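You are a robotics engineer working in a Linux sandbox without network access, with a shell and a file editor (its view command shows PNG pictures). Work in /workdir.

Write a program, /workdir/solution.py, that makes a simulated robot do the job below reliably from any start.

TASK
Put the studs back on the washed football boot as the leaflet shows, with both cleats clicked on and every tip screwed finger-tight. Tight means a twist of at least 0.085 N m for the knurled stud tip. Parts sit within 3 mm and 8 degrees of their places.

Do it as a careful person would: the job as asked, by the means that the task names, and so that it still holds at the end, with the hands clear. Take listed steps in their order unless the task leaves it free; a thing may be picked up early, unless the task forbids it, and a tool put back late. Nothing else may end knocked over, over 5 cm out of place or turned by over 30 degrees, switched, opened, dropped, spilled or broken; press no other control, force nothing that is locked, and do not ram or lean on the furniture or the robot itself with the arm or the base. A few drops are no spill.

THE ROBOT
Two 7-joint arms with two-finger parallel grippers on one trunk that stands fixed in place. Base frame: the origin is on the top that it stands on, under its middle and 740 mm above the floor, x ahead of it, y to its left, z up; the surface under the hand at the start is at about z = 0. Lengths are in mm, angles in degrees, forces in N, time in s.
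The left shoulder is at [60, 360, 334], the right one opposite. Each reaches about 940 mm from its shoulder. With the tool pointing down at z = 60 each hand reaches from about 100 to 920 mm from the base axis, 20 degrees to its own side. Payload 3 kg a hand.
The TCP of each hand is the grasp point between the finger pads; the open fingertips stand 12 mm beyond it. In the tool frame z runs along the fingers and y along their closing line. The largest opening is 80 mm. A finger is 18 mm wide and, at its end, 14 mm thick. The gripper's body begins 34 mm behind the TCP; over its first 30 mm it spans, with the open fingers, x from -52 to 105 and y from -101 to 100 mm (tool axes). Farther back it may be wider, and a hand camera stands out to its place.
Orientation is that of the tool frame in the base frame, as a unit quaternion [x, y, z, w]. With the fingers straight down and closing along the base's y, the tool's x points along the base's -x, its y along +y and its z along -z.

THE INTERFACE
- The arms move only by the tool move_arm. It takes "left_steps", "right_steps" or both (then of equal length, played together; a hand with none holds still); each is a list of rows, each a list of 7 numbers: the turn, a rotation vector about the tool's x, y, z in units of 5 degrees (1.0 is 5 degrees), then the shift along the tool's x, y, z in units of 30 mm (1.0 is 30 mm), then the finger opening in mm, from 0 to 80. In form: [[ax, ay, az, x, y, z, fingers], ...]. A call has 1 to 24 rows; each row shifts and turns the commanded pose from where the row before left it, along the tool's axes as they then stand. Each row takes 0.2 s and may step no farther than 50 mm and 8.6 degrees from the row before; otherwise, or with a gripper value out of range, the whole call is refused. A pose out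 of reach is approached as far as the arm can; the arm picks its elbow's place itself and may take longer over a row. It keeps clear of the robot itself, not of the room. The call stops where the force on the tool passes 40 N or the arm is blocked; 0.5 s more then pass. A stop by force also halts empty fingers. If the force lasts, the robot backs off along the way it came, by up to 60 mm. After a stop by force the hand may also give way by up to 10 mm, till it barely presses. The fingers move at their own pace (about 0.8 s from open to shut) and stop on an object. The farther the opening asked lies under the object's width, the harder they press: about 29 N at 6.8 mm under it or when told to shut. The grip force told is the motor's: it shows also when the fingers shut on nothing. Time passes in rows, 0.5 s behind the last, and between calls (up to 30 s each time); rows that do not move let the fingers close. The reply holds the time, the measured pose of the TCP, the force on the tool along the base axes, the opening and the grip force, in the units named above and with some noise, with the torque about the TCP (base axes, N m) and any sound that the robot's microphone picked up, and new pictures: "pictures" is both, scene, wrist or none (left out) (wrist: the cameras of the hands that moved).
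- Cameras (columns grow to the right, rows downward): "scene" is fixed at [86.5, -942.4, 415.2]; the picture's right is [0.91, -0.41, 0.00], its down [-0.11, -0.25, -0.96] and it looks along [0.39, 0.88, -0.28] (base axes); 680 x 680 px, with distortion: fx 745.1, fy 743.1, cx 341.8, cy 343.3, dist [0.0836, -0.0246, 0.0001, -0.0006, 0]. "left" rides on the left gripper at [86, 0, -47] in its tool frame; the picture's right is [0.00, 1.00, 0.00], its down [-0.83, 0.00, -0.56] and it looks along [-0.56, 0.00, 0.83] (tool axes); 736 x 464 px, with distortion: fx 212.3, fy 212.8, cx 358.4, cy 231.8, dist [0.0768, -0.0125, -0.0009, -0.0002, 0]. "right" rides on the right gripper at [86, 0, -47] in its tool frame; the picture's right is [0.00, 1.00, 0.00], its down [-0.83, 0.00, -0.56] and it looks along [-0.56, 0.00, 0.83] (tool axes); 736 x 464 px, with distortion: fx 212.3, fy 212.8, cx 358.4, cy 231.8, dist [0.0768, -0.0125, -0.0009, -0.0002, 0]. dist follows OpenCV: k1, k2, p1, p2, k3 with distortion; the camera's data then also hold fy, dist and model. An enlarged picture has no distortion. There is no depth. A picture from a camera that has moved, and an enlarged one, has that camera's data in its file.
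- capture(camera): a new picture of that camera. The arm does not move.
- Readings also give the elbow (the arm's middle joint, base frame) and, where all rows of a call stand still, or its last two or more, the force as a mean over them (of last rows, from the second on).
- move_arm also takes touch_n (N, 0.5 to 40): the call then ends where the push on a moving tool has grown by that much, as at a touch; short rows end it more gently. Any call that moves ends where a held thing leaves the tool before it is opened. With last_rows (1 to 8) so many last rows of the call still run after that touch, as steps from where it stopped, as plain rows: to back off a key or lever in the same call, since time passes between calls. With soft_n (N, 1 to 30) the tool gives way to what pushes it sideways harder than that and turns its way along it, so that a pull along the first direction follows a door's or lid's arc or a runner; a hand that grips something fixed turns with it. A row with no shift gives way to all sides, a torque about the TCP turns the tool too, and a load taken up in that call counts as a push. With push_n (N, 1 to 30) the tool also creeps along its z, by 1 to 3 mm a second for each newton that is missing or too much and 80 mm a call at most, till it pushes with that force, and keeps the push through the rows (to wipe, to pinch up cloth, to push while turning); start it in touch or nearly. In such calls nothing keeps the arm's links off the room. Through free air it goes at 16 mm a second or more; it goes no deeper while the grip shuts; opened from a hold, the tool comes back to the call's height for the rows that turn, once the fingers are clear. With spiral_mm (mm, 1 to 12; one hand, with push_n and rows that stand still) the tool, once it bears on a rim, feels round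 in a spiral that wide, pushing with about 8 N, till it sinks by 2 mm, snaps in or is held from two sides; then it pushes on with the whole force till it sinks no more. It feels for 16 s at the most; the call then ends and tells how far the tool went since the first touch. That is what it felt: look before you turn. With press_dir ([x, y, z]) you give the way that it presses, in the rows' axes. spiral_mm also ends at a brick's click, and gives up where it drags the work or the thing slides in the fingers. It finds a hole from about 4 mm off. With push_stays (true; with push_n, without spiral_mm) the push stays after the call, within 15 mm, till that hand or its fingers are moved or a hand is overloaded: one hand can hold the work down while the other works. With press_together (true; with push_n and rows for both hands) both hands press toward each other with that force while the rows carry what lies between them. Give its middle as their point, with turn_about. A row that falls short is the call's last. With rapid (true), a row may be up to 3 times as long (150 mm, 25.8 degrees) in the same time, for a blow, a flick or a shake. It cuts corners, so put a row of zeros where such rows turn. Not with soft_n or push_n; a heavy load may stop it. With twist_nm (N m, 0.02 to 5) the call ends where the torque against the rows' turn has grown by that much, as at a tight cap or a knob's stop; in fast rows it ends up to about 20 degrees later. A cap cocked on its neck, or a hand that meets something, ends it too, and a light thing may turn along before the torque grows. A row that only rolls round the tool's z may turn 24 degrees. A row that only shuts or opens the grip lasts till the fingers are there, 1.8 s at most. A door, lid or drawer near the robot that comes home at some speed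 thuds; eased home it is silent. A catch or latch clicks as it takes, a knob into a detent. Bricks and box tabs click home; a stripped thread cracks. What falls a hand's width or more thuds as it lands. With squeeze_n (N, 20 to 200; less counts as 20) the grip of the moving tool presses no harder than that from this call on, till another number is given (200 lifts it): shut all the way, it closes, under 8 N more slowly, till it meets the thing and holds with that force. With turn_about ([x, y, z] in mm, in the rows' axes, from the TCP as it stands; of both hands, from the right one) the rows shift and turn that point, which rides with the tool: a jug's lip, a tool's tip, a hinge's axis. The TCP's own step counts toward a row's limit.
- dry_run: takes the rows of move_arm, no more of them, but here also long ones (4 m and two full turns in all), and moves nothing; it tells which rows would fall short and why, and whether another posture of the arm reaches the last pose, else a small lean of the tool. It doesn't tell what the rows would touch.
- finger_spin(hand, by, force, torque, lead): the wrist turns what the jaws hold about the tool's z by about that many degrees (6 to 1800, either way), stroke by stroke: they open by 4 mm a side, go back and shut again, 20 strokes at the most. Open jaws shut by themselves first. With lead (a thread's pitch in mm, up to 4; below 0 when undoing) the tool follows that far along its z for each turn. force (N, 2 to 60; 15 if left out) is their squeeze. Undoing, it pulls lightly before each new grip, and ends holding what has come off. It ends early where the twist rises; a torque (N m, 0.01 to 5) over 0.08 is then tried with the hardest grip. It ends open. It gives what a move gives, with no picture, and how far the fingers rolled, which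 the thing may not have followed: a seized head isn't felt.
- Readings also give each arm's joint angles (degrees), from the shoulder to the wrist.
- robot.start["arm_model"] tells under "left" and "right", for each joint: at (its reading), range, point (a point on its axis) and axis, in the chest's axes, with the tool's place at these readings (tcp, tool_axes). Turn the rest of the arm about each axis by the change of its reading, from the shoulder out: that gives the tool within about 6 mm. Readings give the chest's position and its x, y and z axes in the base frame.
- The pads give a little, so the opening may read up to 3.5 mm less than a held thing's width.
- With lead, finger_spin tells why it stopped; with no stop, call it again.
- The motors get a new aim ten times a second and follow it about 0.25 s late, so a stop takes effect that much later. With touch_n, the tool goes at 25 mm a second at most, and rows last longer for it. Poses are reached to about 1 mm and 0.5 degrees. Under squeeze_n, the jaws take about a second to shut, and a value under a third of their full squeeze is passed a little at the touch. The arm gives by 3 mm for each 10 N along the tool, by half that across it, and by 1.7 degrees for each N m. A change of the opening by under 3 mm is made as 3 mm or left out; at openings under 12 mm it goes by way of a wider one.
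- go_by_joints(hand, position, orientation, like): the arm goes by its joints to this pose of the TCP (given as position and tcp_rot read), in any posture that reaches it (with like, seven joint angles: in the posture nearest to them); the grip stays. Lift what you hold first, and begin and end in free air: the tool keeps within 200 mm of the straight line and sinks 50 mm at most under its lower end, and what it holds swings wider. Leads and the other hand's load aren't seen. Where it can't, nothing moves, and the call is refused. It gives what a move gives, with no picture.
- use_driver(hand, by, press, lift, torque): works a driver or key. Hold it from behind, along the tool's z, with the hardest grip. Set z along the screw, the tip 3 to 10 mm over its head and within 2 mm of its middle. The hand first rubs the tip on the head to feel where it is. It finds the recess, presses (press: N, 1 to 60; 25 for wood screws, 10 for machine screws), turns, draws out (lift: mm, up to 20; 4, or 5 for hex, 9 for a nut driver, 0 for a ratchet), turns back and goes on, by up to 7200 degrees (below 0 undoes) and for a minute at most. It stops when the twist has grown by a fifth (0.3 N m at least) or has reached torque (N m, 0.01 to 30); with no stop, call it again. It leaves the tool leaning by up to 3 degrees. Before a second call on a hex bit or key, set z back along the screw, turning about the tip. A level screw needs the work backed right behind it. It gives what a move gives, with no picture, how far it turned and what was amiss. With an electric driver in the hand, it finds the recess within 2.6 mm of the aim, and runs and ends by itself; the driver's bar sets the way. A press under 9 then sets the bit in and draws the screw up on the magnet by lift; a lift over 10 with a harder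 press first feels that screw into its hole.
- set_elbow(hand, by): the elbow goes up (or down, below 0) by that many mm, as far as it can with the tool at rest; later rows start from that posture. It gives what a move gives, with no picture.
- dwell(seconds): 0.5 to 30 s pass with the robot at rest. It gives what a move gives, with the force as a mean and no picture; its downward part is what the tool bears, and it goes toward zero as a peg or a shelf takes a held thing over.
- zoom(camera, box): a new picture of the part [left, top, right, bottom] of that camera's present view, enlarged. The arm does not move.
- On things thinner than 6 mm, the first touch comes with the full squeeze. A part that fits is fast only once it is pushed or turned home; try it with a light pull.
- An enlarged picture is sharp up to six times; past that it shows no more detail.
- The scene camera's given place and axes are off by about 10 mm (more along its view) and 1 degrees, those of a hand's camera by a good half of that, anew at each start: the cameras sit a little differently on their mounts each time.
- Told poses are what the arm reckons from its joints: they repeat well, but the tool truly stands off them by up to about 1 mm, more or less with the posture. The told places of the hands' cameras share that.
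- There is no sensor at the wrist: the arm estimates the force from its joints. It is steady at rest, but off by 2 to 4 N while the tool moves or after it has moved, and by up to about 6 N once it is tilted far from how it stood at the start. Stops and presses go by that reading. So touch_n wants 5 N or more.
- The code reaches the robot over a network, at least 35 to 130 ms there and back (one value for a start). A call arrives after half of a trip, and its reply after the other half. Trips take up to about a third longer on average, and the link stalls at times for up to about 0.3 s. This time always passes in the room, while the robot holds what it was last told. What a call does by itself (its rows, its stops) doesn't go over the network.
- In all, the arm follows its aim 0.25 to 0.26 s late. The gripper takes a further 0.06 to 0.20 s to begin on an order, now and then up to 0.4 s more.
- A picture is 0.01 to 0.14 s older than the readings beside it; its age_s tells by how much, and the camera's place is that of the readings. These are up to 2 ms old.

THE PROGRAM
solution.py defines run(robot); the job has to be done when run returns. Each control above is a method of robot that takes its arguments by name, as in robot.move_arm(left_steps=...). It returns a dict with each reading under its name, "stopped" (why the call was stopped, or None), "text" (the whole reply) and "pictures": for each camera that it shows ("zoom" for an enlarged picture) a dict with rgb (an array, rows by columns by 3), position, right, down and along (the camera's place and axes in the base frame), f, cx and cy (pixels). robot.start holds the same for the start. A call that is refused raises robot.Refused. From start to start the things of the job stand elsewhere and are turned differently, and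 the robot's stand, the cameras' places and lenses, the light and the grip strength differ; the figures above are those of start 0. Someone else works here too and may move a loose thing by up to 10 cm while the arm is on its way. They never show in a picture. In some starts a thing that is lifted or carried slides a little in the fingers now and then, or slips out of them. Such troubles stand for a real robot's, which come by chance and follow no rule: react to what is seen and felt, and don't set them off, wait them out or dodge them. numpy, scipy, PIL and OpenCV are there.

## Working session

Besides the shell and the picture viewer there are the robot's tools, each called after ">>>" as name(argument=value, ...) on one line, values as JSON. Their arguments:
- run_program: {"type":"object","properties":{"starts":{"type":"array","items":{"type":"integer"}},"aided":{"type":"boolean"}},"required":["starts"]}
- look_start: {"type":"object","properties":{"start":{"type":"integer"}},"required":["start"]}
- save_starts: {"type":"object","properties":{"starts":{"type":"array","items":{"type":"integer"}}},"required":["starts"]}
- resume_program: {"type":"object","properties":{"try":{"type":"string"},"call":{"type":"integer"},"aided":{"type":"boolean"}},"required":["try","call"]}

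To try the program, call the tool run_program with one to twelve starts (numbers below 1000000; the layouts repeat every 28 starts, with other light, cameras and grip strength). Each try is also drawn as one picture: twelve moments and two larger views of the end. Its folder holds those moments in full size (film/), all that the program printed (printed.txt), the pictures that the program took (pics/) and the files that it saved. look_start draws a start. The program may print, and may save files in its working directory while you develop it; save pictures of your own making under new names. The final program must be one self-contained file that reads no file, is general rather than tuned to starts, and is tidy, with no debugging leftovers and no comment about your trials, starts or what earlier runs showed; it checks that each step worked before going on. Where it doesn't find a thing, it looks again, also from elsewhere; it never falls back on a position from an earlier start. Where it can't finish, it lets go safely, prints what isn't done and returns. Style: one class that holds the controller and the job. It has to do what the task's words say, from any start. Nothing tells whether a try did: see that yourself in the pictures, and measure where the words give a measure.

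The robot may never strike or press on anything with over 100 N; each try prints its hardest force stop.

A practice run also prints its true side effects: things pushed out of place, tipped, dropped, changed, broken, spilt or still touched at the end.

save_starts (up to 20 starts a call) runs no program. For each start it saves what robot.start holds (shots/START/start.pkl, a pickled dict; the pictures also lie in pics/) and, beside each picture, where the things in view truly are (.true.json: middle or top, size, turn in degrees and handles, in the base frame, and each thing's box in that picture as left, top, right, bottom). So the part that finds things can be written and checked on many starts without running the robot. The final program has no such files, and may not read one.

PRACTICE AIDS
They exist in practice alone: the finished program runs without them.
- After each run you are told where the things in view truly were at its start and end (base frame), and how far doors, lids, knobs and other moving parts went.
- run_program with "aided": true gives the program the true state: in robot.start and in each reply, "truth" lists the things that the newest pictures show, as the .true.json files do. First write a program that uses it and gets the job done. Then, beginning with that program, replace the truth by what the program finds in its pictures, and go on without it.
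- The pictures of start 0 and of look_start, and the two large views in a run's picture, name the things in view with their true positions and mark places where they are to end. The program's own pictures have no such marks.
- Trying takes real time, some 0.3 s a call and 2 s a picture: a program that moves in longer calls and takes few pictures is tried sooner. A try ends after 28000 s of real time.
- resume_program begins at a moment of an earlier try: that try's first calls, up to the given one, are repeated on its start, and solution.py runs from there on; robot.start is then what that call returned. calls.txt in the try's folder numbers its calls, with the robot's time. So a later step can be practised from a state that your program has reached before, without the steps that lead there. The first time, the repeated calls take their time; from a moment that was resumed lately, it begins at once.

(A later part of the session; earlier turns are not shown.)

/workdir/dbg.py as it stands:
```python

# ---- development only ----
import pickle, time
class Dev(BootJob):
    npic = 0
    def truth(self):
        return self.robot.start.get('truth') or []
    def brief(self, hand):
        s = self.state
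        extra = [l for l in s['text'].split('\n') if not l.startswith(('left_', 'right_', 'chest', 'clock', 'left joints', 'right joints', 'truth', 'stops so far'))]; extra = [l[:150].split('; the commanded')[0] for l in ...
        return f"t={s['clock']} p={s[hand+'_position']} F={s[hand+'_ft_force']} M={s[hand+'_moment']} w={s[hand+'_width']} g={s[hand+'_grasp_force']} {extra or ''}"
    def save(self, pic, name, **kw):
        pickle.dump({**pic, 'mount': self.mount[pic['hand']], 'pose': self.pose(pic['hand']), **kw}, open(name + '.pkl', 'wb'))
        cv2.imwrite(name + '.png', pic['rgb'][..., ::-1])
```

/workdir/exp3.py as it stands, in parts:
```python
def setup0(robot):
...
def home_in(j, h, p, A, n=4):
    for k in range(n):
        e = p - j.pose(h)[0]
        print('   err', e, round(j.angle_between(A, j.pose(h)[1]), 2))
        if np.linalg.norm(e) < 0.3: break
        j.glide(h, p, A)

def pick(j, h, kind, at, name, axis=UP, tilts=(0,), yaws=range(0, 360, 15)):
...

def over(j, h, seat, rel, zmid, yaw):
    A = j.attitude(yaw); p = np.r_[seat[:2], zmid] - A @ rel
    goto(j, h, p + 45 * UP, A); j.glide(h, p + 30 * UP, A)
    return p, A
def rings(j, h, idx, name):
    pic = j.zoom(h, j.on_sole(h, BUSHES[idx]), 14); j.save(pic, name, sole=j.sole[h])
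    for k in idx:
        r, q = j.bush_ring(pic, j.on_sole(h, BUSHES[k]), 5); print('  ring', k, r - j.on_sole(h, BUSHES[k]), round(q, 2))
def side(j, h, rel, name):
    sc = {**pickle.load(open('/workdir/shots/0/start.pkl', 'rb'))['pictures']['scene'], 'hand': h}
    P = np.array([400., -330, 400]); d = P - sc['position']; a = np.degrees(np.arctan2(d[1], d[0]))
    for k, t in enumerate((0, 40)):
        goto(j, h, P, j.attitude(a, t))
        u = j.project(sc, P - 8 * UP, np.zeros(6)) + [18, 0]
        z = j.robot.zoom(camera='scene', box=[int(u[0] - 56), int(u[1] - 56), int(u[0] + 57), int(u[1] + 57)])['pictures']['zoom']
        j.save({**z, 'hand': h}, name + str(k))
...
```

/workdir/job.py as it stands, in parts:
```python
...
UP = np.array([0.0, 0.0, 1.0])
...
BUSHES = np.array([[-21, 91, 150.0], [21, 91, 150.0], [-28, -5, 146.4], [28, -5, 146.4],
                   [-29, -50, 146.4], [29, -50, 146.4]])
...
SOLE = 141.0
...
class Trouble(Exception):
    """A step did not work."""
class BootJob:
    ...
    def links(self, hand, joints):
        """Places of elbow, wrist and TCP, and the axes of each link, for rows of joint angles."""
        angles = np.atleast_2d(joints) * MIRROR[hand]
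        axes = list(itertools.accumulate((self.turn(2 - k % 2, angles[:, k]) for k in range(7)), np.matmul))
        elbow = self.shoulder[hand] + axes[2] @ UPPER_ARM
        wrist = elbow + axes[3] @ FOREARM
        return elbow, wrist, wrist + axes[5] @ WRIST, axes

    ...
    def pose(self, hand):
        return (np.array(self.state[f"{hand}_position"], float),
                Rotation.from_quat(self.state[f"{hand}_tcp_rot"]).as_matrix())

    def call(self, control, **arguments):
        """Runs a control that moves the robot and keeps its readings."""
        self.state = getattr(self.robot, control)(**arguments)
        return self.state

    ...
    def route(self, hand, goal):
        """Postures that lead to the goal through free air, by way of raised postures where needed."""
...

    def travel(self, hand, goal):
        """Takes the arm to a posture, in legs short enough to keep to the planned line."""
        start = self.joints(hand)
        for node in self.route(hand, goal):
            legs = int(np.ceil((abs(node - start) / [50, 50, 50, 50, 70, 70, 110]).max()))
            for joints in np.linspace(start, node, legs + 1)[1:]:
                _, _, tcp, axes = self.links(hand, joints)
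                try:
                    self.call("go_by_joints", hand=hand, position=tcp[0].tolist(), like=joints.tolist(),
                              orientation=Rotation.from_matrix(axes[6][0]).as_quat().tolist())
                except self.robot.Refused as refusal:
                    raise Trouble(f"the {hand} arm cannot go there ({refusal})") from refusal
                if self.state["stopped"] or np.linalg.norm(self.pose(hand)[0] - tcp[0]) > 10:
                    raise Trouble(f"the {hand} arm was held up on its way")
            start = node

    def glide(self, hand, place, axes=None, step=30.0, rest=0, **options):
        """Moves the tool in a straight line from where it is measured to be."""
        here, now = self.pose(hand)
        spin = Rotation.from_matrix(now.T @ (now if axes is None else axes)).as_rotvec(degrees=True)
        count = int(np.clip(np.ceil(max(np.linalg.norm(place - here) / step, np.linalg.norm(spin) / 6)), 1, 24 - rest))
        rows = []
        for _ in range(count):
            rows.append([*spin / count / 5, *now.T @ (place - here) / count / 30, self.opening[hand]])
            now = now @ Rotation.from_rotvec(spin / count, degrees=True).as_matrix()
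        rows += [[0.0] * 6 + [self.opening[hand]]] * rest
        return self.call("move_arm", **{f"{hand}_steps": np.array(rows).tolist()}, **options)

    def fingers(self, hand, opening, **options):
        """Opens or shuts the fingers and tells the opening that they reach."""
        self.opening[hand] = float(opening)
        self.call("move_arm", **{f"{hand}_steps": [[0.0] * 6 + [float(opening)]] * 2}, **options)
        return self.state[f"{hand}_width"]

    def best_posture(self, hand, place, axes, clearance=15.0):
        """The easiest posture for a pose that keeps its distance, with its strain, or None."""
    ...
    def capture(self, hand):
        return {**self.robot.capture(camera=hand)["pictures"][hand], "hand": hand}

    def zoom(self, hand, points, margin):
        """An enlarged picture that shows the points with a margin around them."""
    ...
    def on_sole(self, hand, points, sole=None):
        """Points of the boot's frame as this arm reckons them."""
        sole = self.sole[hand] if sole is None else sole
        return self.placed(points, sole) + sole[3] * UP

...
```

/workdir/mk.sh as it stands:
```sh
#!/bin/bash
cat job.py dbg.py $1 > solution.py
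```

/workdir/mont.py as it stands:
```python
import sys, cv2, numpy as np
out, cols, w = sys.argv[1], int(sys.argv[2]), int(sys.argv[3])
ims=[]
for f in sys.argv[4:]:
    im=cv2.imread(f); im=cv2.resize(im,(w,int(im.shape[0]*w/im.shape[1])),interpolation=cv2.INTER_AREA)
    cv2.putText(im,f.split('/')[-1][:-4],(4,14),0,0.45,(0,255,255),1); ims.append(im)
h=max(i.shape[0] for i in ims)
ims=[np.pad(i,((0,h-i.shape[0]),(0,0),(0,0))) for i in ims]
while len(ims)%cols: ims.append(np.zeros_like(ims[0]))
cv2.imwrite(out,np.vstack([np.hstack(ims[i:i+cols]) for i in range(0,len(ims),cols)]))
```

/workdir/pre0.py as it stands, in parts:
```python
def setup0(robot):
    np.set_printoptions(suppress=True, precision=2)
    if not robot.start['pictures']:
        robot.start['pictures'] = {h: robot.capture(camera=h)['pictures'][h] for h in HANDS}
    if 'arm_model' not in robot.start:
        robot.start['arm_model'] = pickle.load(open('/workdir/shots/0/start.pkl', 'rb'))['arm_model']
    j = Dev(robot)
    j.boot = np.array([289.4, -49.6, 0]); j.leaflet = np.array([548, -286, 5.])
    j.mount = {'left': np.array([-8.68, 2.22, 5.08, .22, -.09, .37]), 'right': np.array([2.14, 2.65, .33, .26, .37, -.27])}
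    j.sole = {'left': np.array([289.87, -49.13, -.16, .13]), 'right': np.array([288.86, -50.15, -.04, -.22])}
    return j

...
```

```bash
cd /workdir && python - <<'E'
s=open('job.py').read()
old=s[s.index("    def travel(self, hand, goal):"):s.index("    def fingers(self")]
new='''    def travel(self, hand, goal):
        """Takes the arm to a posture, in legs short enough to keep to the planned line."""
        start = self.joints(hand)
        for node in self.route(hand, goal):
            legs = int(np.ceil((abs(node - start) / [50, 50, 50, 50, 70, 70, 110]).max()))
            for joints in np.linspace(start, node, legs + 1)[1:]:
                _, _, tcp, axes = self.links(hand, np.linspace(self.joints(hand), joints, 25)[1:])
                try:
                    self.call("go_by_joints", hand=hand, position=tcp[-1].tolist(), like=joints.tolist(),
                              orientation=Rotation.from_matrix(axes[6][-1]).as_quat().tolist())
                except self.robot.Refused:
                    self.sweep(hand, zip(tcp, axes[6]))
                if self.state["stopped"] or np.linalg.norm(self.pose(hand)[0] - tcp[-1]) > 10:
                    raise Trouble(f"the {hand} arm was held up on its way")
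            start = node

    def sweep(self, hand, poses, **options):
        """Moves the tool through the poses, from where it is measured to be."""
        here, now = self.pose(hand)
        rows = []
        for place, axes in poses:
            spin = Rotation.from_matrix(now.T @ axes).as_rotvec(degrees=True)
            rows.append([*spin / 5, *now.T @ (place - here) / 30, self.opening[hand]])
            here, now = place, axes
        return self.call("move_arm", **{f"{hand}_steps": np.array(rows).tolist()}, **options)

    def glide(self, hand, place, axes=None, step=30.0, **options):
        """Moves the tool in a straight line."""
        here, now = self.pose(hand)
        spin = Rotation.from_matrix(now.T @ (now if axes is None else axes)).as_rotvec(degrees=True)
        count = int(np.clip(np.ceil(max(np.linalg.norm(place - here) / step, np.linalg.norm(spin) / 6)), 1, 24))
        return self.sweep(hand, [(here + share * (place - here), now @ Rotation.from_rotvec(share * spin, degrees=True).as_matrix())
                                 for share in np.arange(1, count + 1) / count], **options)

'''
s=s.replace(old,new)
open('job.py','w').write(s)
s=open('exp3.py').read()
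a=s.index("def over(j")
b=s.index("def side(j")
open('pre0.py','a').write('\n'+s[a:b])
E
cat > exp4.py <<'E'
exec(open('/workdir/pre0.py').read())
def run(robot):
    j = setup0(robot)
    j.sole['left'][:2] += [.35,-1]; j.sole['right'][:2] += [0,-1.2]
    h = 'right'
    rel = pick(j, h, 'orange', (229, 246, 21), 'orange')
    p, A = over(j, h, j.on_sole(h, BUSHES[0]), rel, SOLE + 5, 60); rings(j, h, [0, 1], 'r3')
    j.glide(h, p + 13 * UP, A); home_in(j, h, p + 13 * UP, A, 2)
    j.glide(h, p - 4 * UP, A, touch_n=6, step=2); print('touch', p, j.brief(h)); print(j.state['text'][:600])
    j.fingers(h, 26); j.glide(h, p + 45 * UP, A)
    j.save(j.zoom(h, p - 5 * UP, 20), 'orange_done')
    h = 'left'
    rel = pick(j, h, 'tip', (442, -40, 8), 'tip')
    p, A = over(j, h, j.on_sole(h, BUSHES[0]), rel, 151 + 8, -60); rings(j, h, [0, 1], 'r4')
    j.glide(h, p + 3 * UP, A); home_in(j, h, p + 3 * UP, A, 2)
    j.glide(h, p - 8 * UP, A, touch_n=6, step=2); print('touch', p, j.brief(h))
    j.save(j.zoom(h, p - 12 * UP, 20), 'tip_touch')
    for k in range(3):
        j.call('finger_spin', hand=h, by=720, lead=0.8, force=15, torque=0.12); print('spin', j.brief(h), j.joints(h))
        j.save(j.zoom(h, p - 12 * UP, 20), 'tip_spin%d' % k)
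    j.glide(h, p + 45 * UP)
    j.save(j.zoom(h, p - 15 * UP, 20), 'tip_done')
E
./mk.sh exp4.py
```

```text
(no output)
```

>>> resume_program(try="012_start0", call=34)

```text
start 0: the program ran to its end; ended at 266 s after 54 calls; force stops 0; side effects: none; picture: runs/014_start0/film.png
truly, at the start (base frame, mm): orange stud collar middle [228.0, 296.0, 21.0], turned -89.0 degrees; orange stud collar middle [229.0, 246.0, 21.0], turned -89.0 degrees; white stud collar middle [230.0, 197.0, 20.0], turned -89.0 degrees; white stud collar middle [231.0, 147.0, 20.0], turned -89.0 degrees; white stud collar middle [278.0, 298.0, 20.0], turned -89.0 degrees; white stud collar middle [279.0, 248.0, 20.0], turned -89.0 degrees; blue cleat middle [423.0, 10.0, 7.0], turned -38.0 degrees; blue cleat middle [212.0, 94.0, 7.0], turned 157.0 degrees; knurled stud tip middle [442.0, -40.0, 8.0], turned 111.0 degrees; knurled stud tip middle [209.0, -88.0, 8.0], turned 74.0 degrees; knurled stud tip middle [293.0, -284.0, 8.0], turned -156.0 degrees; knurled stud tip middle [364.0, 63.0, 8.0], turned -22.0 degrees; knurled stud tip middle [230.0, -172.0, 8.0], turned 124.0 degrees; knurled stud tip middle [250.0, -392.0, 8.0], turned 78.0 degrees; boot leaflet middle [644.0, -278.0, 133.0], turned -85.0 degrees
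truly, at the end (base frame, mm): orange stud collar middle [227.0, 296.0, 21.0], turned -88.0 degrees; orange stud collar middle [273.0, 39.0, 149.0], turned -180.0 degrees; white stud collar middle [230.0, 196.0, 20.0], turned -88.0 degrees; white stud collar middle [231.0, 146.0, 20.0], turned -88.0 degrees; white stud collar middle [277.0, 298.0, 20.0], turned -88.0 degrees; white stud collar middle [278.0, 248.0, 20.0], turned -88.0 degrees; blue cleat middle [284.0, -142.0, 150.0], turned 110.0 degrees; blue cleat middle [212.0, 94.0, 7.0], turned 157.0 degrees; knurled stud tip middle [273.0, 40.0, 156.0], turned -142.0 degrees; knurled stud tip middle [209.0, -88.0, 8.0], turned 74.0 degrees; knurled stud tip middle [293.0, -284.0, 8.0], turned -156.0 degrees; knurled stud tip middle [364.0, 63.0, 8.0], turned -22.0 degrees; knurled stud tip middle [230.0, -172.0, 8.0], turned 124.0 degrees; knurled stud tip middle [250.0, -392.0, 8.0], turned 78.0 degrees; football boot middle [290.0, -53.0, 96.0], turned -92.0 degrees; peg board middle [254.0, 222.0, 10.0], turned -88.0 degrees
orange seen [228.11 245.12  21.07] 0.66 20 0.42
shut t=61.5 p=[228.8, 244.8, 30.0] F=[0.7, -0.5, 0.5] M=[0.04, 0.02, 0.0] w=17.2 g=29.2 
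held [-0.76  0.    8.93] [-1.14  0.24  9.09] 0.64
  ring 0 [0.   0.53 0.  ] 0.89
  ring 1 [0.03 0.46 0.  ] 0.78
   err [ 0.84  0.4  -0.17] 0.23
   err [-0.56 -0.2  -0.07] 0.23
touch [267.54  39.   154.93] t=76.6 p=[267.5, 39.1, 158.1] F=[0.3, 0.6, 1.0] M=[-0.02, 0.08, 0.08] w=17.2 g=28.9 ['stopped in row 7 (right hand): the force on the tool changed by as much as was asked']
clock: 76.6
left_position: [337.1, 553.5, 580.8]
left_tcp_rot: [-0.582, 0.813, -0.001, -0.001]
left_ft_force: [0.8, 0.7, -0.3]
left_moment: [0.01, -0.05, 0.06]
left_width: 24.0
left_grasp_force: 0.0
left_joint angles: [-34.2, -35.0, -0.5, 115.0, -0.2, 100.1, 36.6]
left_elbow: [-34.0, 296.8, 640.1]
right_position: [267.5, 39.1, 158.1]
right_tcp_rot: [-0.5, 0.866, -0.003, -0.001]
right_ft_force: [0.3, 0.6, 1.0]
right_moment: [-0.02, 0.08, 0.08]
right_width: 17.2
right_grasp_force: 28.9
right_joint angles: [52.8, 1.3, 9.7, 146.8, -0.8, 32.0, 3.2]
right_elbow: [102.9, -280.9, 647.9]
right joints a
tip seen [442.21 -40.09   8.03] 0.64 18 0.62
shut t=94.4 p=[441.6, -39.9, 19.2] F=[0.0, 0.4, -0.1] M=[-0.07, -0.11, 0.01] w=12.8 g=29.6 
held [ 0.53  0.   11.17] [ 0.59 -0.69 11.49] 0.49
  ring 0 [ 4.14 -5.55  0.  ] 0.32
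  ring 1 [-0.75 -0.56  0.  ] 0.86
   err [-0.06 -0.23  0.57] 0.19
   err [ 0.24 -0.33 -0.53] 0.48
touch [269.74  40.47 170.17] t=106.6 p=[269.8, 40.9, 169.9] F=[0.6, 1.3, -1.0] M=[-0.03, -0.07, 0.09] w=12.8 g=28.8 ['stopped in row 3 (left hand): the force on the tool changed by as much as was asked']
spin t=147.6 p=[269.3, 40.3, 167.7] F=[0.9, 0.2, -0.5] M=[0.04, -0.05, -0.1] w=22.0 g=0.1 ['fingers rolled: 720.0', 'strokes: 5'] [  90.5  -12.7  -36.3  158.9  -13.8   32.1 -173.9]
spin t=195.2 p=[270.0, 39.8, 166.5] F=[0.6, -0.1, -0.8] M=[0.02, -0.1, -0.02] w=21.6 g=0.0 ['fingers rolled: 720.0', 'strokes: 5'] [  91.2  -12.2  -37.   158.5  -13.1   32.4 -174.1]
spin t=265.1 p=[272.9, 41.0, 166.9] F=[0.6, -0.4, 0.4] M=[0.09, 0.07, 0.0] w=21.8 g=0.1 ['fingers rolled: 559.0', 'strokes: 7'] [  70.9  -10.4  -15.6  158.8   -5.1   31.3 -198.3]
```

```bash
cd /workdir/runs/014_start0 && tail -22 calls.txt | tr '\n' ';'; python ../../mont.py ../../v/a.png 3 520 orange_done.png r4.png tip_touch.png tip_spin0.png tip_spin2.png tip_done.png
```

```text
65 94.4 s move_arm;66 95.2 s move_arm;67 96.2 s move_arm;68 96.3 s zoom;69 97.8 s go_by_joints;70 100.0 s go_by_joints;71 102.2 s go_by_joints;72 103.0 s move_arm;73 103.0 s zoom;74 103.9 s move_arm;75 104.6 s move_arm;76 105.4 s move_arm;77 106.6 s move_arm;78 106.7 s zoom;79 147.6 s finger_spin;80 147.6 s zoom;81 195.2 s finger_spin;82 195.3 s zoom;83 265.1 s finger_spin;84 265.1 s zoom;85 266.1 s move_arm;86 266.2 s zoom;
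```

View /workdir/v/a.png

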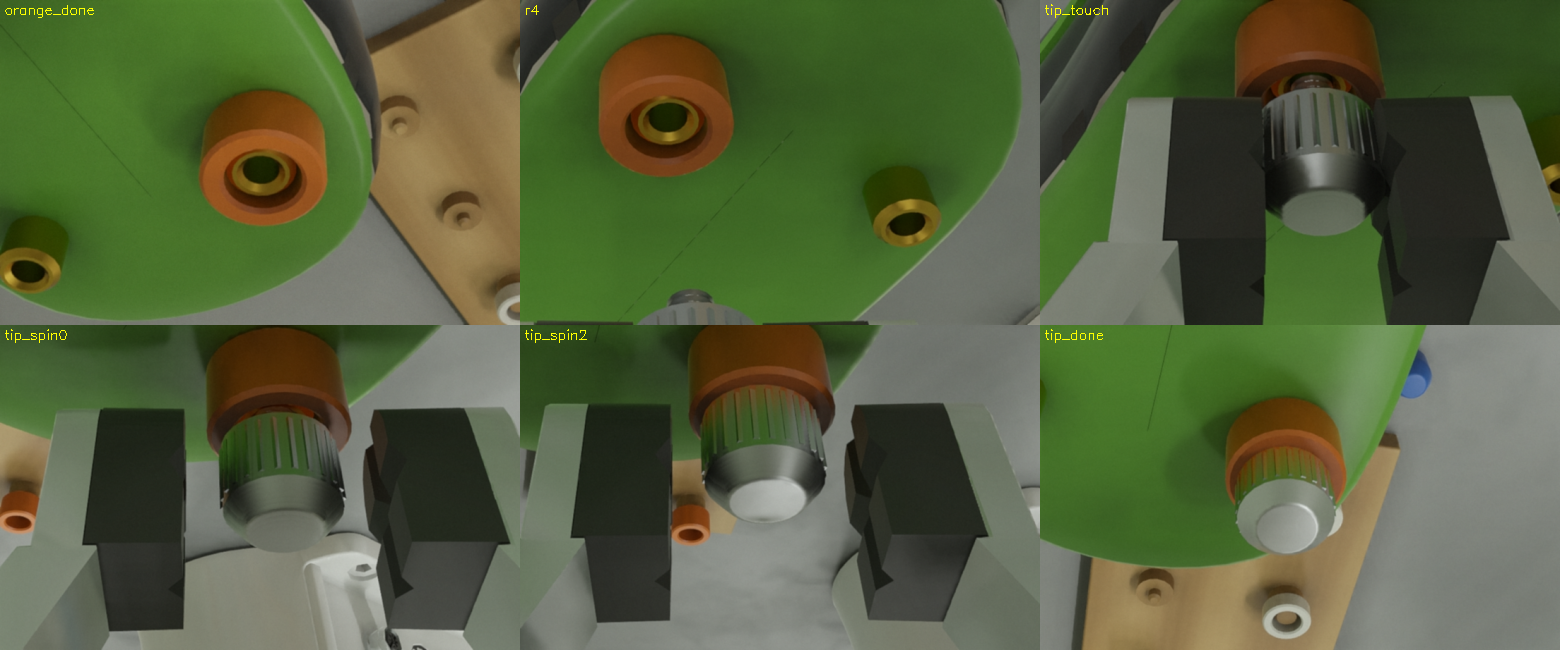

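```bash
cd /workdir && cat > exp4.py <<'E'
exec(open('/workdir/pre0.py').read())
def run(robot):
    j = setup0(robot); h='left'
    def tr():
        c = robot.capture(camera=h)
        print('    ', [t for t in c.get('truth', []) if 'tip' in str(t.get('name', t)) and t['middle'][2] > 100])
    tr()
    for k in range(7):
        t0=time.time()
        r=j.call('finger_spin', hand=h, by=360, lead=0.8, force=15, torque=0.12)
        print('spin', j.brief(h), j.joints(h), {k:v for k,v in r.items() if not k.startswith(('left','right','chest','text','truth'))}, round(time.time()-t0))
        tr()
        if r['fingers rolled']<350: break
    print([l for l in r['text'].split('\n') if not l.startswith('right')])
E
./mk.sh exp4.py; head -c 900 shots/0/pics/*left*.true.json
```

```text
{"time_s": 0.0, "things": [{"name": "orange stud collar", "centre": [228.0, 296.0, 21.0], "size": [18.0, 17.0, 10.0], "yaw": -89.0, "tilt": 0, "foot_top_z": [16.0, 26.0]}, {"name": "orange stud collar", "centre": [229.0, 246.0, 21.0], "size": [18.0, 17.0, 10.0], "yaw": -89.0, "tilt": 0, "foot_top_z": [16.0, 26.0]}, {"name": "white stud collar", "centre": [230.0, 197.0, 20.0], "size": [18.0, 17.0, 7.0], "yaw": -89.0, "tilt": 0, "foot_top_z": [16.0, 23.0]}, {"name": "white stud collar", "centre": [231.0, 147.0, 20.0], "size": [18.0, 17.0, 7.0], "yaw": -89.0, "tilt": 0, "foot_top_z": [16.0, 23.0]}, {"name": "white stud collar", "centre": [278.0, 298.0, 20.0], "size": [18.0, 17.0, 7.0], "yaw": -89.0, "tilt": 0, "foot_top_z": [16.0, 23.0]}, {"name": "white stud collar", "centre": [279.0, 248.0, 20.0], "size": [18.0, 17.0, 7.0], "yaw": -89.0, "tilt": 0, "foot_top_z": [16.0, 23.0]}, {"name": "b
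```

>>> resume_program(try="014_start0", call=78, aided=true)

```text
start 0: the program crashed; ended at 106 s after 0 calls; force stops 0; side effects: boot tip0 is still touched; picture: runs/015_start0/film.png
truly, at the start (base frame, mm): orange stud collar middle [228.0, 296.0, 21.0], turned -89.0 degrees; orange stud collar middle [229.0, 246.0, 21.0], turned -89.0 degrees; white stud collar middle [230.0, 197.0, 20.0], turned -89.0 degrees; white stud collar middle [231.0, 147.0, 20.0], turned -89.0 degrees; white stud collar middle [278.0, 298.0, 20.0], turned -89.0 degrees; white stud collar middle [279.0, 248.0, 20.0], turned -89.0 degrees; blue cleat middle [423.0, 10.0, 7.0], turned -38.0 degrees; blue cleat middle [212.0, 94.0, 7.0], turned 157.0 degrees; knurled stud tip middle [442.0, -40.0, 8.0], turned 111.0 degrees; knurled stud tip middle [209.0, -88.0, 8.0], turned 74.0 degrees; knurled stud tip middle [293.0, -284.0, 8.0], turned -156.0 degrees; knurled stud tip middle [364.0, 63.0, 8.0], turned -22.0 degrees; knurled stud tip middle [230.0, -172.0, 8.0], turned 124.0 degrees; knurled stud tip middle [250.0, -392.0, 8.0], turned 78.0 degrees; boot leaflet middle [644.0, -278.0, 133.0], turned -85.0 degrees
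truly, at the end (base frame, mm): orange stud collar middle [228.0, 296.0, 21.0], turned -89.0 degrees; orange stud collar middle [270.0, 40.0, 149.0], turned -155.0 degrees; white stud collar middle [230.0, 197.0, 20.0], turned -89.0 degrees; white stud collar middle [231.0, 147.0, 20.0], turned -89.0 degrees; white stud collar middle [278.0, 298.0, 20.0], turned -89.0 degrees; white stud collar middle [279.0, 248.0, 20.0], turned -89.0 degrees; blue cleat middle [287.0, -140.0, 150.0], turned 112.0 degrees; blue cleat middle [212.0, 94.0, 7.0], turned 157.0 degrees; knurled stud tip middle [269.0, 41.0, 159.0], turned -146.0 degrees; knurled stud tip middle [209.0, -88.0, 8.0], turned 74.0 degrees; knurled stud tip middle [293.0, -284.0, 8.0], turned -156.0 degrees; knurled stud tip middle [364.0, 63.0, 8.0], turned -22.0 degrees; knurled stud tip middle [230.0, -172.0, 8.0], turned 124.0 degrees; knurled stud tip middle [250.0, -392.0, 8.0], turned 78.0 degrees; football boot middle [290.0, -51.0, 96.0], turned -90.0 degrees; peg board middle [254.0, 222.0, 10.0], turned -89.0 degrees
Traceback (most recent call last):
  File "solution.py", line 771, in run
    j = setup0(robot); h='left'
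  File "<string>", line 8, in setup0
  File "solution.py", line 58, in __init__
    self.lens = {h: self.lens_in_tool(h) for h in HANDS}
                    ~~~~~~~~~~~~~~~~~^^^
  File "solution.py", line 425, in lens_in_tool
    picture = self.state["pictures"][hand]
              ~~~~~~~~~~~~~~~~~~~~~~^^^^^^
KeyError: 'left'
```

```bash
cd /workdir && sed -i "s/    if not robot.start\['pictures'\]:/    if 'left' not in robot.start['pictures'] or 'right' not in robot.start['pictures']:/" pre0.py && sed -i "s/t\['middle'\]/t['centre']/; s/print('    ', \[t for t in c.get('truth', \[\]) if/print('    ', [(t['centre'], t['yaw'], t['tilt']) for t in c.get('truth', []) if/" exp4.py && sed -i "s/    j = setup0(robot); h='left'/    j = setup0(robot); h='left'; j.opening[h]=0/" exp4.py && ./mk.sh exp4.py
```

```text
(no output)
```

>>> resume_program(try="014_start0", call=78, aided=true)

```text
start 0: the program ran to its end; ended at 266 s after 13 calls; force stops 0; side effects: none; picture: runs/016_start0/film.png
truly, at the start (base frame, mm): orange stud collar middle [228.0, 296.0, 21.0], turned -89.0 degrees; orange stud collar middle [229.0, 246.0, 21.0], turned -89.0 degrees; white stud collar middle [230.0, 197.0, 20.0], turned -89.0 degrees; white stud collar middle [231.0, 147.0, 20.0], turned -89.0 degrees; white stud collar middle [278.0, 298.0, 20.0], turned -89.0 degrees; white stud collar middle [279.0, 248.0, 20.0], turned -89.0 degrees; blue cleat middle [423.0, 10.0, 7.0], turned -38.0 degrees; blue cleat middle [212.0, 94.0, 7.0], turned 157.0 degrees; knurled stud tip middle [442.0, -40.0, 8.0], turned 111.0 degrees; knurled stud tip middle [209.0, -88.0, 8.0], turned 74.0 degrees; knurled stud tip middle [293.0, -284.0, 8.0], turned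 -156.0 degrees; knurled stud tip middle [364.0, 63.0, 8.0], turned -22.0 degrees; knurled stud tip middle [230.0, -172.0, 8.0], turned 124.0 degrees; knurled stud tip middle [250.0, -392.0, 8.0], turned 78.0 degrees; boot leaflet middle [644.0, -278.0, 133.0], turned -85.0 degrees
truly, at the end (base frame, mm): orange stud collar middle [228.0, 296.0, 21.0], turned -89.0 degrees; orange stud collar middle [269.0, 39.0, 149.0], turned -157.0 degrees; white stud collar middle [230.0, 197.0, 20.0], turned -89.0 degrees; white stud collar middle [231.0, 147.0, 20.0], turned -89.0 degrees; white stud collar middle [278.0, 298.0, 20.0], turned -89.0 degrees; white stud collar middle [279.0, 248.0, 20.0], turned -89.0 degrees; blue cleat middle [286.0, -141.0, 150.0], turned 112.0 degrees; blue cleat middle [212.0, 94.0, 7.0], turned 157.0 degrees; knurled stud tip middle [269.0, 40.0, 156.0], turned -136.0 degrees; knurled stud tip middle [209.0, -88.0, 8.0], turned 74.0 degrees; knurled stud tip middle [293.0, -284.0, 8.0], turned -156.0 degrees; knurled stud tip middle [364.0, 63.0, 8.0], turned -22.0 degrees; knurled stud tip middle [230.0, -172.0, 8.0], turned 124.0 degrees; knurled stud tip middle [250.0, -392.0, 8.0], turned 78.0 degrees; football boot middle [289.0, -52.0, 96.0], turned -90.0 degrees; peg board middle [254.0, 222.0, 10.0], turned -89.0 degrees
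     [([269.0, 41.0, 159.0], -146.0, 0)]
spin t=126.4 p=[270.2, 39.7, 169.5] F=[-0.3, 0.2, 1.7] M=[0.12, -0.08, 0.02] w=22.0 g=0.0 ['fingers rolled: 360.0', 'strokes: 3'] [  89.4  -12.8  -35.3  158.9  -13.9   31.9 -173.5] {'stopped': None, 'clock': 126.4, 'fingers rolled': 360.0, 'strokes': 3, 'pictures': {}} 19
     [([269.0, 40.0, 159.0], -144.0, 0)]
spin t=153.2 p=[269.6, 39.4, 168.9] F=[0.4, 1.2, -0.5] M=[-0.13, 0.05, 0.01] w=22.0 g=0.0 ['fingers rolled: 360.0', 'strokes: 3'] [  89.3  -12.6  -35.   158.9  -13.6   31.9 -173.6] {'stopped': None, 'clock': 153.2, 'fingers rolled': 360.0, 'strokes': 3, 'pictures': {}} 22
     [([269.0, 40.0, 158.0], -143.0, 0)]
spin t=179.7 p=[269.3, 41.5, 167.7] F=[0.5, 0.2, 0.6] M=[0.11, -0.08, -0.01] w=22.0 g=0.0 ['fingers rolled: 360.0', 'strokes: 3'] [  89.5  -12.9  -35.4  159.2  -14.7   31.7 -173. ] {'stopped': None, 'clock': 179.7, 'fingers rolled': 360.0, 'strokes': 3, 'pictures': {}} 23
     [([269.0, 41.0, 157.0], -142.0, 0)]
spin t=206.4 p=[269.3, 42.6, 167.1] F=[0.1, 0.0, -0.2] M=[0.04, 0.03, -0.01] w=21.6 g=0.1 ['fingers rolled: 360.0', 'strokes: 3'] [  89.2  -12.9  -35.3  159.4  -14.2   31.6 -173.6] {'stopped': None, 'clock': 206.4, 'fingers rolled': 360.0, 'strokes': 3, 'pictures': {}} 25
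     [([270.0, 41.0, 156.0], -136.0, 0)]
spin t=266.0 p=[269.6, 39.5, 166.7] F=[-0.1, 1.5, -0.5] M=[-0.15, -0.12, -0.04] w=21.8 g=0.1 ['fingers rolled: 291.0', 'strokes: 8'] [  84.4  -11.4  -29.6  158.7  -10.9   31.8 -124.9] {'stopped': None, 'clock': 266.0, 'fingers rolled': 291.0, 'strokes': 8, 'pictures': {}} 50
     [([269.0, 40.0, 156.0], -136.0, 0)]
['clock: 266.0', 'left_position: [269.6, 39.5, 166.7]', 'left_tcp_rot: [0.997, -0.083, 0.0, -0.002]', 'left_ft_force: [-0.1, 1.5, -0.5]', 'left_mean force: [-0.02, 1.26, -0.36]', 'left_moment: [-0.15, -0.12, -0.04]', 'left_width: 21.8', 'left_grasp_force: 0.1', 'left_joint angles: [84.4, -11.4, -29.6, 158.7, -10.9, 31.8, -124.9]', 'left_elbow: [101.0, 356.1, 657.9]', 'chest position: [0.2, 0.1, 333.9]', 'chest axes: [[1.0, 0.0, 0.0], [0.0, 1.0, 0.0], [0.0, 0.0, 1.0]]', 'fingers rolled: 291.0', 'strokes: 8']
```

```bash
cd /workdir && cat > exp4.py <<'E'
exec(open('/workdir/pre0.py').read())
def run(robot):
    j = setup0(robot); h='left'; j.opening[h]=0
    print(j.limits[h].tolist())
    def tr():
        c = robot.capture(camera=h)
        return [(t['centre'], t['yaw']) for t in c.get('truth', []) if ('tip' in t['name'] or 'boot' in t['name'][-4:] or 'orange' in t['name']) and 90 < t['centre'][2]]
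    def roll(deg, step, w, **kw):
        n = int(np.ceil(abs(deg)/step))
        return j.call('move_arm', left_steps=[[0,0,deg/n/5,0,0,(deg>0)*deg/n/360*0.8/30,w]]*n, **kw)
    print(j.joints(h), tr())
    t0=time.time()
    for k in range(6):
        roll(j.joints(h)[6]+165 if k==0 else 230, 24, 0, twist_nm=0.12); print('on ', j.brief(h), j.joints(h)[[0,2,6]], tr(), round(time.time()-t0))
        if j.state['stopped']: break
        j.fingers(h,21); roll(-230,24,21); j.fingers(h,0, squeeze_n=20); print('  shut', j.brief(h), j.joints(h)[[0,2,6]])
    j.fingers(h,21); roll(j.joints(h)[6]-40,24,21); j.fingers(h,0)
    for k in range(14):
        roll(4 if k<8 else 10,2,0); print('slow', j.brief(h), j.joints(h)[6], tr())
    j.fingers(h,21); print(j.brief(h), tr())
E
./mk.sh exp4.py
```

```text
(no output)
```

>>> resume_program(try="014_start0", call=78, aided=true)

```text
start 0: the program ran to its end; ended at 141 s after 43 calls; force stops 0; side effects: none; picture: runs/017_start0/film.png
truly, at the start (base frame, mm): orange stud collar middle [228.0, 296.0, 21.0], turned -89.0 degrees; orange stud collar middle [229.0, 246.0, 21.0], turned -89.0 degrees; white stud collar middle [230.0, 197.0, 20.0], turned -89.0 degrees; white stud collar middle [231.0, 147.0, 20.0], turned -89.0 degrees; white stud collar middle [278.0, 298.0, 20.0], turned -89.0 degrees; white stud collar middle [279.0, 248.0, 20.0], turned -89.0 degrees; blue cleat middle [423.0, 10.0, 7.0], turned -38.0 degrees; blue cleat middle [212.0, 94.0, 7.0], turned 157.0 degrees; knurled stud tip middle [442.0, -40.0, 8.0], turned 111.0 degrees; knurled stud tip middle [209.0, -88.0, 8.0], turned 74.0 degrees; knurled stud tip middle [293.0, -284.0, 8.0], turned -156.0 degrees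; knurled stud tip middle [364.0, 63.0, 8.0], turned -22.0 degrees; knurled stud tip middle [230.0, -172.0, 8.0], turned 124.0 degrees; knurled stud tip middle [250.0, -392.0, 8.0], turned 78.0 degrees; boot leaflet middle [644.0, -278.0, 133.0], turned -85.0 degrees
truly, at the end (base frame, mm): orange stud collar middle [228.0, 296.0, 21.0], turned -89.0 degrees; orange stud collar middle [270.0, 40.0, 149.0], turned -155.0 degrees; white stud collar middle [230.0, 197.0, 20.0], turned -89.0 degrees; white stud collar middle [231.0, 147.0, 20.0], turned -89.0 degrees; white stud collar middle [278.0, 298.0, 20.0], turned -89.0 degrees; white stud collar middle [279.0, 248.0, 20.0], turned -89.0 degrees; blue cleat middle [286.0, -140.0, 150.0], turned 111.0 degrees; blue cleat middle [212.0, 94.0, 7.0], turned 157.0 degrees; knurled stud tip middle [270.0, 41.0, 159.0], turned -141.0 degrees; knurled stud tip middle [209.0, -88.0, 8.0], turned 74.0 degrees; knurled stud tip middle [293.0, -284.0, 8.0], turned -156.0 degrees; knurled stud tip middle [364.0, 63.0, 8.0], turned -22.0 degrees; knurled stud tip middle [230.0, -172.0, 8.0], turned 124.0 degrees; knurled stud tip middle [250.0, -392.0, 8.0], turned 78.0 degrees; football boot middle [290.0, -51.0, 96.0], turned -91.0 degrees; peg board middle [254.0, 222.0, 10.0], turned -89.0 degrees
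w t=124.1 p=[270.2, 40.5, 168.7] F=[-0.5, 0.5, -0.2] M=[-0.06, -0.09, -0.03] w=12.8 g=17.5  25.4 [([271.0, 40.0, 149.0], -155.0), ([270.0, 41.0, 159.0], -62.0), ([290.0, -51.0, 96.0], -90.0)]
slow t=125.2 p=[270.2, 40.5, 168.7] F=[-0.7, 0.0, 0.6] M=[0.1, -0.1, -0.03] w=12.6 g=17.9  22.2 [([271.0, 40.0, 149.0], -155.0), ([270.0, 41.0, 159.0], -66.0), ([290.0, -51.0, 96.0], -90.0)]
slow t=126.3 p=[270.2, 40.5, 168.7] F=[-0.3, 0.0, 0.2] M=[0.06, -0.09, 0.06] w=12.6 g=18.0  18.6 [([271.0, 40.0, 149.0], -155.0), ([270.0, 41.0, 159.0], -70.0), ([290.0, -51.0, 96.0], -90.0)]
slow t=127.3 p=[270.2, 40.5, 168.7] F=[-0.4, 0.0, 0.1] M=[-0.02, -0.1, 0.04] w=12.6 g=18.2  14.4 [([271.0, 40.0, 149.0], -155.0), ([270.0, 41.0, 159.0], -74.0), ([290.0, -51.0, 96.0], -90.0)]
slow t=128.4 p=[270.1, 40.6, 168.7] F=[-0.3, 1.2, -0.1] M=[-0.05, -0.16, -0.03] w=12.6 g=17.8  10.8 [([271.0, 40.0, 149.0], -155.0), ([270.0, 41.0, 159.0], -78.0), ([290.0, -51.0, 96.0], -90.0)]
slow t=129.5 p=[270.1, 40.6, 168.7] F=[0.7, 0.8, -0.4] M=[0.0, -0.04, 0.0] w=12.6 g=17.7  6.6 [([271.0, 40.0, 149.0], -155.0), ([270.0, 41.0, 159.0], -82.0), ([290.0, -51.0, 96.0], -90.0)]
slow t=131.1 p=[270.2, 40.6, 168.7] F=[-0.5, -0.1, 0.1] M=[-0.06, -0.22, -0.08] w=12.6 g=17.4  -3.2 [([271.0, 40.0, 149.0], -155.0), ([270.0, 41.0, 159.0], -92.0), ([290.0, -51.0, 96.0], -90.0)]
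slow t=132.8 p=[270.2, 40.7, 168.7] F=[1.9, 1.2, 0.3] M=[-0.17, 0.14, -0.17] w=12.6 g=17.9  -13.0 [([271.0, 40.0, 149.0], -155.0), ([270.0, 41.0, 159.0], -102.0), ([290.0, -51.0, 96.0], -90.0)]
slow t=134.5 p=[269.8, 40.0, 168.4] F=[0.6, 0.6, 0.9] M=[-0.01, -0.12, 0.03] w=12.6 g=18.5  -22.7 [([270.0, 40.0, 149.0], -155.0), ([270.0, 40.0, 159.0], -112.0), ([290.0, -52.0, 96.0], -90.0)]
slow t=136.2 p=[269.9, 40.0, 168.4] F=[0.9, 1.0, 0.9] M=[0.06, 0.01, -0.06] w=12.6 g=17.8  -32.8 [([270.0, 40.0, 149.0], -155.0), ([270.0, 40.0, 159.0], -122.0), ([290.0, -52.0, 96.0], -90.0)]
slow t=137.8 p=[269.6, 40.4, 168.3] F=[-0.3, 0.7, 0.9] M=[-0.02, -0.04, 0.04] w=12.6 g=17.8  -42.2 [([270.0, 40.0, 149.0], -155.0), ([270.0, 41.0, 159.0], -131.0), ([290.0, -51.0, 96.0], -90.0)]
slow t=139.5 p=[269.7, 40.5, 168.9] F=[0.1, 0.9, 0.1] M=[-0.01, -0.09, -0.07] w=12.6 g=18.3  -52.1 [([270.0, 40.0, 149.0], -155.0), ([270.0, 41.0, 159.0], -141.0), ([290.0, -51.0, 97.0], -91.0)]
t=140.8 p=[269.7, 40.5, 168.5] F=[0.2, 0.7, -0.1] M=[-0.05, -0.1, -0.03] w=20.6 g=0.2  [([270.0, 40.0, 149.0], -155.0), ([270.0, 41.0, 159.0], -141.0), ([290.0, -51.0, 96.0], -91.0)]
```

```bash
cd /workdir && head -5 runs/017_start0/printed.txt
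```

```text
[[-164.0, 164.0], [-99.0, 99.0], [-164.0, 164.0], [6.0, 174.0], [-164.0, 164.0], [-33.0, 179.0], [-209.0, 119.0]]
[ 56.5 -10.7   0.3 158.9  -0.2  31.9  -3.1] [([270.0, 40.0, 149.0], -155.0), ([269.0, 41.0, 159.0], -146.0), ([290.0, -51.0, 96.0], -90.0)]
on  t=109.4 p=[269.9, 40.1, 169.8] F=[1.3, 1.5, -0.3] M=[-0.02, 0.03, 0.01] w=12.8 g=29.2  [  72.6  -17.  -160.9] [([271.0, 40.0, 149.0], -155.0), ([270.0, 40.0, 159.0], 52.0), ([291.0, -52.0, 96.0], -90.0)] 4
  shut t=114.7 p=[270.3, 40.3, 169.3] F=[-0.9, 1.7, 0.0] M=[-0.11, -0.2, -0.07] w=13.0 g=18.5  [48.2  9.  62.5]
on  t=117.0 p=[270.0, 40.2, 169.1] F=[0.0, 0.1, 0.1] M=[-0.04, -0.17, 0.11] w=13.0 g=18.3 ['stopped in row 5 (left hand): the torque grew by the amount asked'] [ 58.2  -1.6 -37.5] [([270.0, 40.0, 149.0], -155.0), ([270.0, 41.0, 159.0], -50.0), ([290.0, -51.0, 96.0], -90.0)] 10
```

```bash
cd /workdir && tail -14 runs/016_start0/calls.txt | tr '\n' ';'; cat > exp4.py <<'E'
exec(open('/workdir/pre0.py').read())
def run(robot):
    j = setup0(robot); h='left'; j.opening[h]=22
    def tr():
        c = robot.capture(camera=h)
        return [(t['centre'][2], t['yaw']) for t in c.get('truth', []) if ('tip' in t['name'] or 'boot' in t['name'][-4:] or 'orange' in t['name']) and 90 < t['centre'][2]]
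    def roll(deg, step, w, **kw):
        n = int(np.ceil(abs(deg)/step))
        return j.call('move_arm', left_steps=[[0,0,deg/n/5,0,0,(deg>0)*deg/n/360*0.8/30*(w==0),w]]*n, **kw)
    def mom(n=10, s=0.5):
        m=np.array([j.call('dwell', seconds=s)[h+'_moment'][2] for _ in range(n)]); return f'{m.mean():.3f}+-{m.std():.3f}'
    print(mom(8,0.5), mom(8,3), [k for k in j.state if k.startswith('left')])
    roll(-200,24,22); j.fingers(h,0); roll(200,24,0); j.fingers(h,22); roll(-200,24,22); j.fingers(h,0); print(tr(), mom())
    roll(125,24,0); print(tr(), mom())
    for k in range(22):
        roll(3,3,0); print(j.joints(h)[6], tr(), mom(), j.state[h+'_position'], j.state[h+'_mean force'], j.state.get('heard'))
    j.fingers(h,21); print(j.brief(h), tr(), mom())
E
./mk.sh exp4.py
```

```text
78 106.3 s zoom;79 106.4 s capture;80 106.5 s capture;81 106.6 s capture;82 126.4 s finger_spin;83 126.5 s capture;84 153.2 s finger_spin;85 153.2 s capture;86 179.7 s finger_spin;87 179.8 s capture;88 206.4 s finger_spin;89 206.5 s capture;90 266.0 s finger_spin;91 266.0 s capture;
```

>>> resume_program(try="016_start0", call=87, aided=true)

```text
start 0: the program ran to its end; ended at 522 s after 323 calls; force stops 0; side effects: none; picture: runs/018_start0/film.png
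truly, at the start (base frame, mm): orange stud collar middle [228.0, 296.0, 21.0], turned -89.0 degrees; orange stud collar middle [229.0, 246.0, 21.0], turned -89.0 degrees; white stud collar middle [230.0, 197.0, 20.0], turned -89.0 degrees; white stud collar middle [231.0, 147.0, 20.0], turned -89.0 degrees; white stud collar middle [278.0, 298.0, 20.0], turned -89.0 degrees; white stud collar middle [279.0, 248.0, 20.0], turned -89.0 degrees; blue cleat middle [423.0, 10.0, 7.0], turned -38.0 degrees; blue cleat middle [212.0, 94.0, 7.0], turned 157.0 degrees; knurled stud tip middle [442.0, -40.0, 8.0], turned 111.0 degrees; knurled stud tip middle [209.0, -88.0, 8.0], turned 74.0 degrees; knurled stud tip middle [293.0, -284.0, 8.0], turned -156.0 degrees; knurled stud tip middle [364.0, 63.0, 8.0], turned -22.0 degrees; knurled stud tip middle [230.0, -172.0, 8.0], turned 124.0 degrees; knurled stud tip middle [250.0, -392.0, 8.0], turned 78.0 degrees; boot leaflet middle [644.0, -278.0, 133.0], turned -85.0 degrees
truly, at the end (base frame, mm): orange stud collar middle [228.0, 296.0, 21.0], turned -89.0 degrees; orange stud collar middle [270.0, 40.0, 149.0], turned -157.0 degrees; white stud collar middle [230.0, 197.0, 20.0], turned -89.0 degrees; white stud collar middle [231.0, 147.0, 20.0], turned -89.0 degrees; white stud collar middle [278.0, 298.0, 20.0], turned -89.0 degrees; white stud collar middle [279.0, 248.0, 20.0], turned -89.0 degrees; blue cleat middle [285.0, -141.0, 150.0], turned 111.0 degrees; blue cleat middle [212.0, 94.0, 7.0], turned 157.0 degrees; knurled stud tip middle [270.0, 40.0, 156.0], turned -141.0 degrees; knurled stud tip middle [209.0, -88.0, 8.0], turned 74.0 degrees; knurled stud tip middle [293.0, -284.0, 8.0], turned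 -156.0 degrees; knurled stud tip middle [364.0, 63.0, 8.0], turned -22.0 degrees; knurled stud tip middle [230.0, -172.0, 8.0], turned 124.0 degrees; knurled stud tip middle [250.0, -392.0, 8.0], turned 78.0 degrees; football boot middle [289.0, -52.0, 96.0], turned -91.0 degrees; peg board middle [254.0, 222.0, 10.0], turned -89.0 degrees
.5, 167.7] [0.69, -0.03, -0.47] None
-110.4 [(149.0, -155.0), (156.0, -115.0), (96.0, -91.0)] -0.053+-0.006 [268.6, 41.6, 167.7] [0.05, 0.95, -1.02] None
-113.5 [(149.0, -155.0), (156.0, -118.0), (96.0, -91.0)] -0.037+-0.009 [269.7, 41.2, 167.5] [0.67, 1.21, -0.08] None
-116.6 [(149.0, -156.0), (156.0, -121.0), (96.0, -91.0)] 0.016+-0.010 [269.7, 41.4, 167.5] [0.39, 0.61, 0.22] None
-119.0 [(149.0, -156.0), (156.0, -124.0), (96.0, -91.0)] -0.019+-0.012 [269.5, 41.6, 167.3] [0.72, 0.17, 0.46] None
-122.0 [(149.0, -156.0), (156.0, -127.0), (96.0, -91.0)] 0.117+-0.013 [269.5, 41.7, 167.3] [1.67, 0.25, 0.22] None
-124.7 [(149.0, -155.0), (156.0, -130.0), (96.0, -91.0)] 0.006+-0.012 [269.1, 41.4, 167.7] [0.79, 0.6, 0.23] None
-127.7 [(149.0, -155.0), (157.0, -133.0), (97.0, -91.0)] 0.004+-0.009 [269.2, 41.5, 167.8] [0.61, 1.08, -0.82] None
-130.6 [(149.0, -156.0), (156.0, -135.0), (96.0, -91.0)] 0.101+-0.019 [269.2, 41.5, 167.6] [0.83, 1.03, -0.7] None
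-133.6 [(149.0, -156.0), (156.0, -136.0), (96.0, -91.0)] 0.136+-0.009 [269.5, 41.5, 167.4] [0.42, 0.53, 0.54] None
-136.5 [(149.0, -156.0), (156.0, -137.0), (96.0, -91.0)] -0.008+-0.012 [269.8, 41.6, 167.4] [0.72, -0.37, -0.09] None
-139.4 [(149.0, -156.0), (156.0, -138.0), (96.0, -91.0)] 0.041+-0.010 [269.4, 40.9, 167.6] [1.81, 0.63, 0.52] None
-142.4 [(149.0, -157.0), (156.0, -139.0), (96.0, -91.0)] 0.034+-0.012 [269.6, 40.9, 167.6] [0.96, 0.55, 0.28] None
-144.8 [(149.0, -156.0), (156.0, -139.0), (96.0, -91.0)] 0.054+-0.011 [268.8, 41.5, 167.6] [0.02, -0.18, -0.37] None
-148.0 [(149.0, -157.0), (156.0, -139.0), (96.0, -91.0)] 0.043+-0.012 [269.0, 41.7, 167.7] [0.1, 0.7, -0.34] None
-150.8 [(150.0, -157.0), (157.0, -140.0), (97.0, -91.0)] -0.063+-0.010 [269.3, 41.7, 167.6] [0.22, 0.72, 0.72] None
-153.8 [(150.0, -157.0), (157.0, -140.0), (97.0, -91.0)] 0.003+-0.017 [269.4, 41.7, 168.0] [1.26, 0.6, 0.01] None
-156.7 [(149.0, -157.0), (156.0, -140.0), (96.0, -91.0)] 0.002+-0.012 [269.2, 41.0, 167.3] [1.44, 0.91, -0.13] None
-159.7 [(149.0, -157.0), (157.0, -140.0), (97.0, -91.0)] 0.004+-0.015 [269.3, 41.0, 167.4] [0.67, 1.1, -0.33] None
-162.7 [(149.0, -157.0), (156.0, -141.0), (96.0, -91.0)] 0.073+-0.008 [269.5, 41.0, 167.3] [0.32, 0.71, -0.01] None
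-165.2 [(149.0, -157.0), (156.0, -141.0), (96.0, -91.0)] 0.045+-0.009 [268.8, 41.5, 167.3] [0.36, 1.18, 0.01] None
t=510.6 p=[268.9, 41.7, 168.6] F=[-0.3, 1.2, -0.1] M=[-0.1, -0.08, -0.09] w=21.6 g=0.1  [(149.0, -157.0), (156.0, -141.0), (96.0, -91.0)] -0.088+-0.010
```

```bash
cd /workdir && head -14 runs/018_start0/printed.txt
```

```text
-0.009+-0.008 -0.015+-0.005 ['left_position', 'left_tcp_rot', 'left_ft_force', 'left_mean force', 'left_moment', 'left_width', 'left_grasp_force', 'left_joint angles', 'left_elbow']
[(149.0, -155.0), (157.0, 18.0), (96.0, -91.0)] 0.021+-0.018
[(149.0, -156.0), (156.0, -107.0), (97.0, -91.0)] -0.025+-0.017
-104.8 [(150.0, -156.0), (157.0, -110.0), (97.0, -91.0)] -0.043+-0.014 [268.9, 41.9, 168.1] [0.0, 0.92, -0.74] None
-107.6 [(150.0, -155.0), (157.0, -112.0), (97.0, -91.0)] -0.095+-0.007 [268.7, 41.5, 167.7] [0.69, -0.03, -0.47] None
-110.4 [(149.0, -155.0), (156.0, -115.0), (96.0, -91.0)] -0.053+-0.006 [268.6, 41.6, 167.7] [0.05, 0.95, -1.02] None
-113.5 [(149.0, -155.0), (156.0, -118.0), (96.0, -91.0)] -0.037+-0.009 [269.7, 41.2, 167.5] [0.67, 1.21, -0.08] None
-116.6 [(149.0, -156.0), (156.0, -121.0), (96.0, -91.0)] 0.016+-0.010 [269.7, 41.4, 167.5] [0.39, 0.61, 0.22] None
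-119.0 [(149.0, -156.0), (156.0, -124.0), (96.0, -91.0)] -0.019+-0.012 [269.5, 41.6, 167.3] [0.72, 0.17, 0.46] None
-122.0 [(149.0, -156.0), (156.0, -127.0), (96.0, -91.0)] 0.117+-0.013 [269.5, 41.7, 167.3] [1.67, 0.25, 0.22] None
-124.7 [(149.0, -155.0), (156.0, -130.0), (96.0, -91.0)] 0.006+-0.012 [269.1, 41.4, 167.7] [0.79, 0.6, 0.23] None
-127.7 [(149.0, -155.0), (157.0, -133.0), (97.0, -91.0)] 0.004+-0.009 [269.2, 41.5, 167.8] [0.61, 1.08, -0.82] None
-130.6 [(149.0, -156.0), (156.0, -135.0), (96.0, -91.0)] 0.101+-0.019 [269.2, 41.5, 167.6] [0.83, 1.03, -0.7] None
-133.6 [(149.0, -156.0), (156.0, -136.0), (96.0, -91.0)] 0.136+-0.009 [269.5, 41.5, 167.4] [0.42, 0.53, 0.54] None
```

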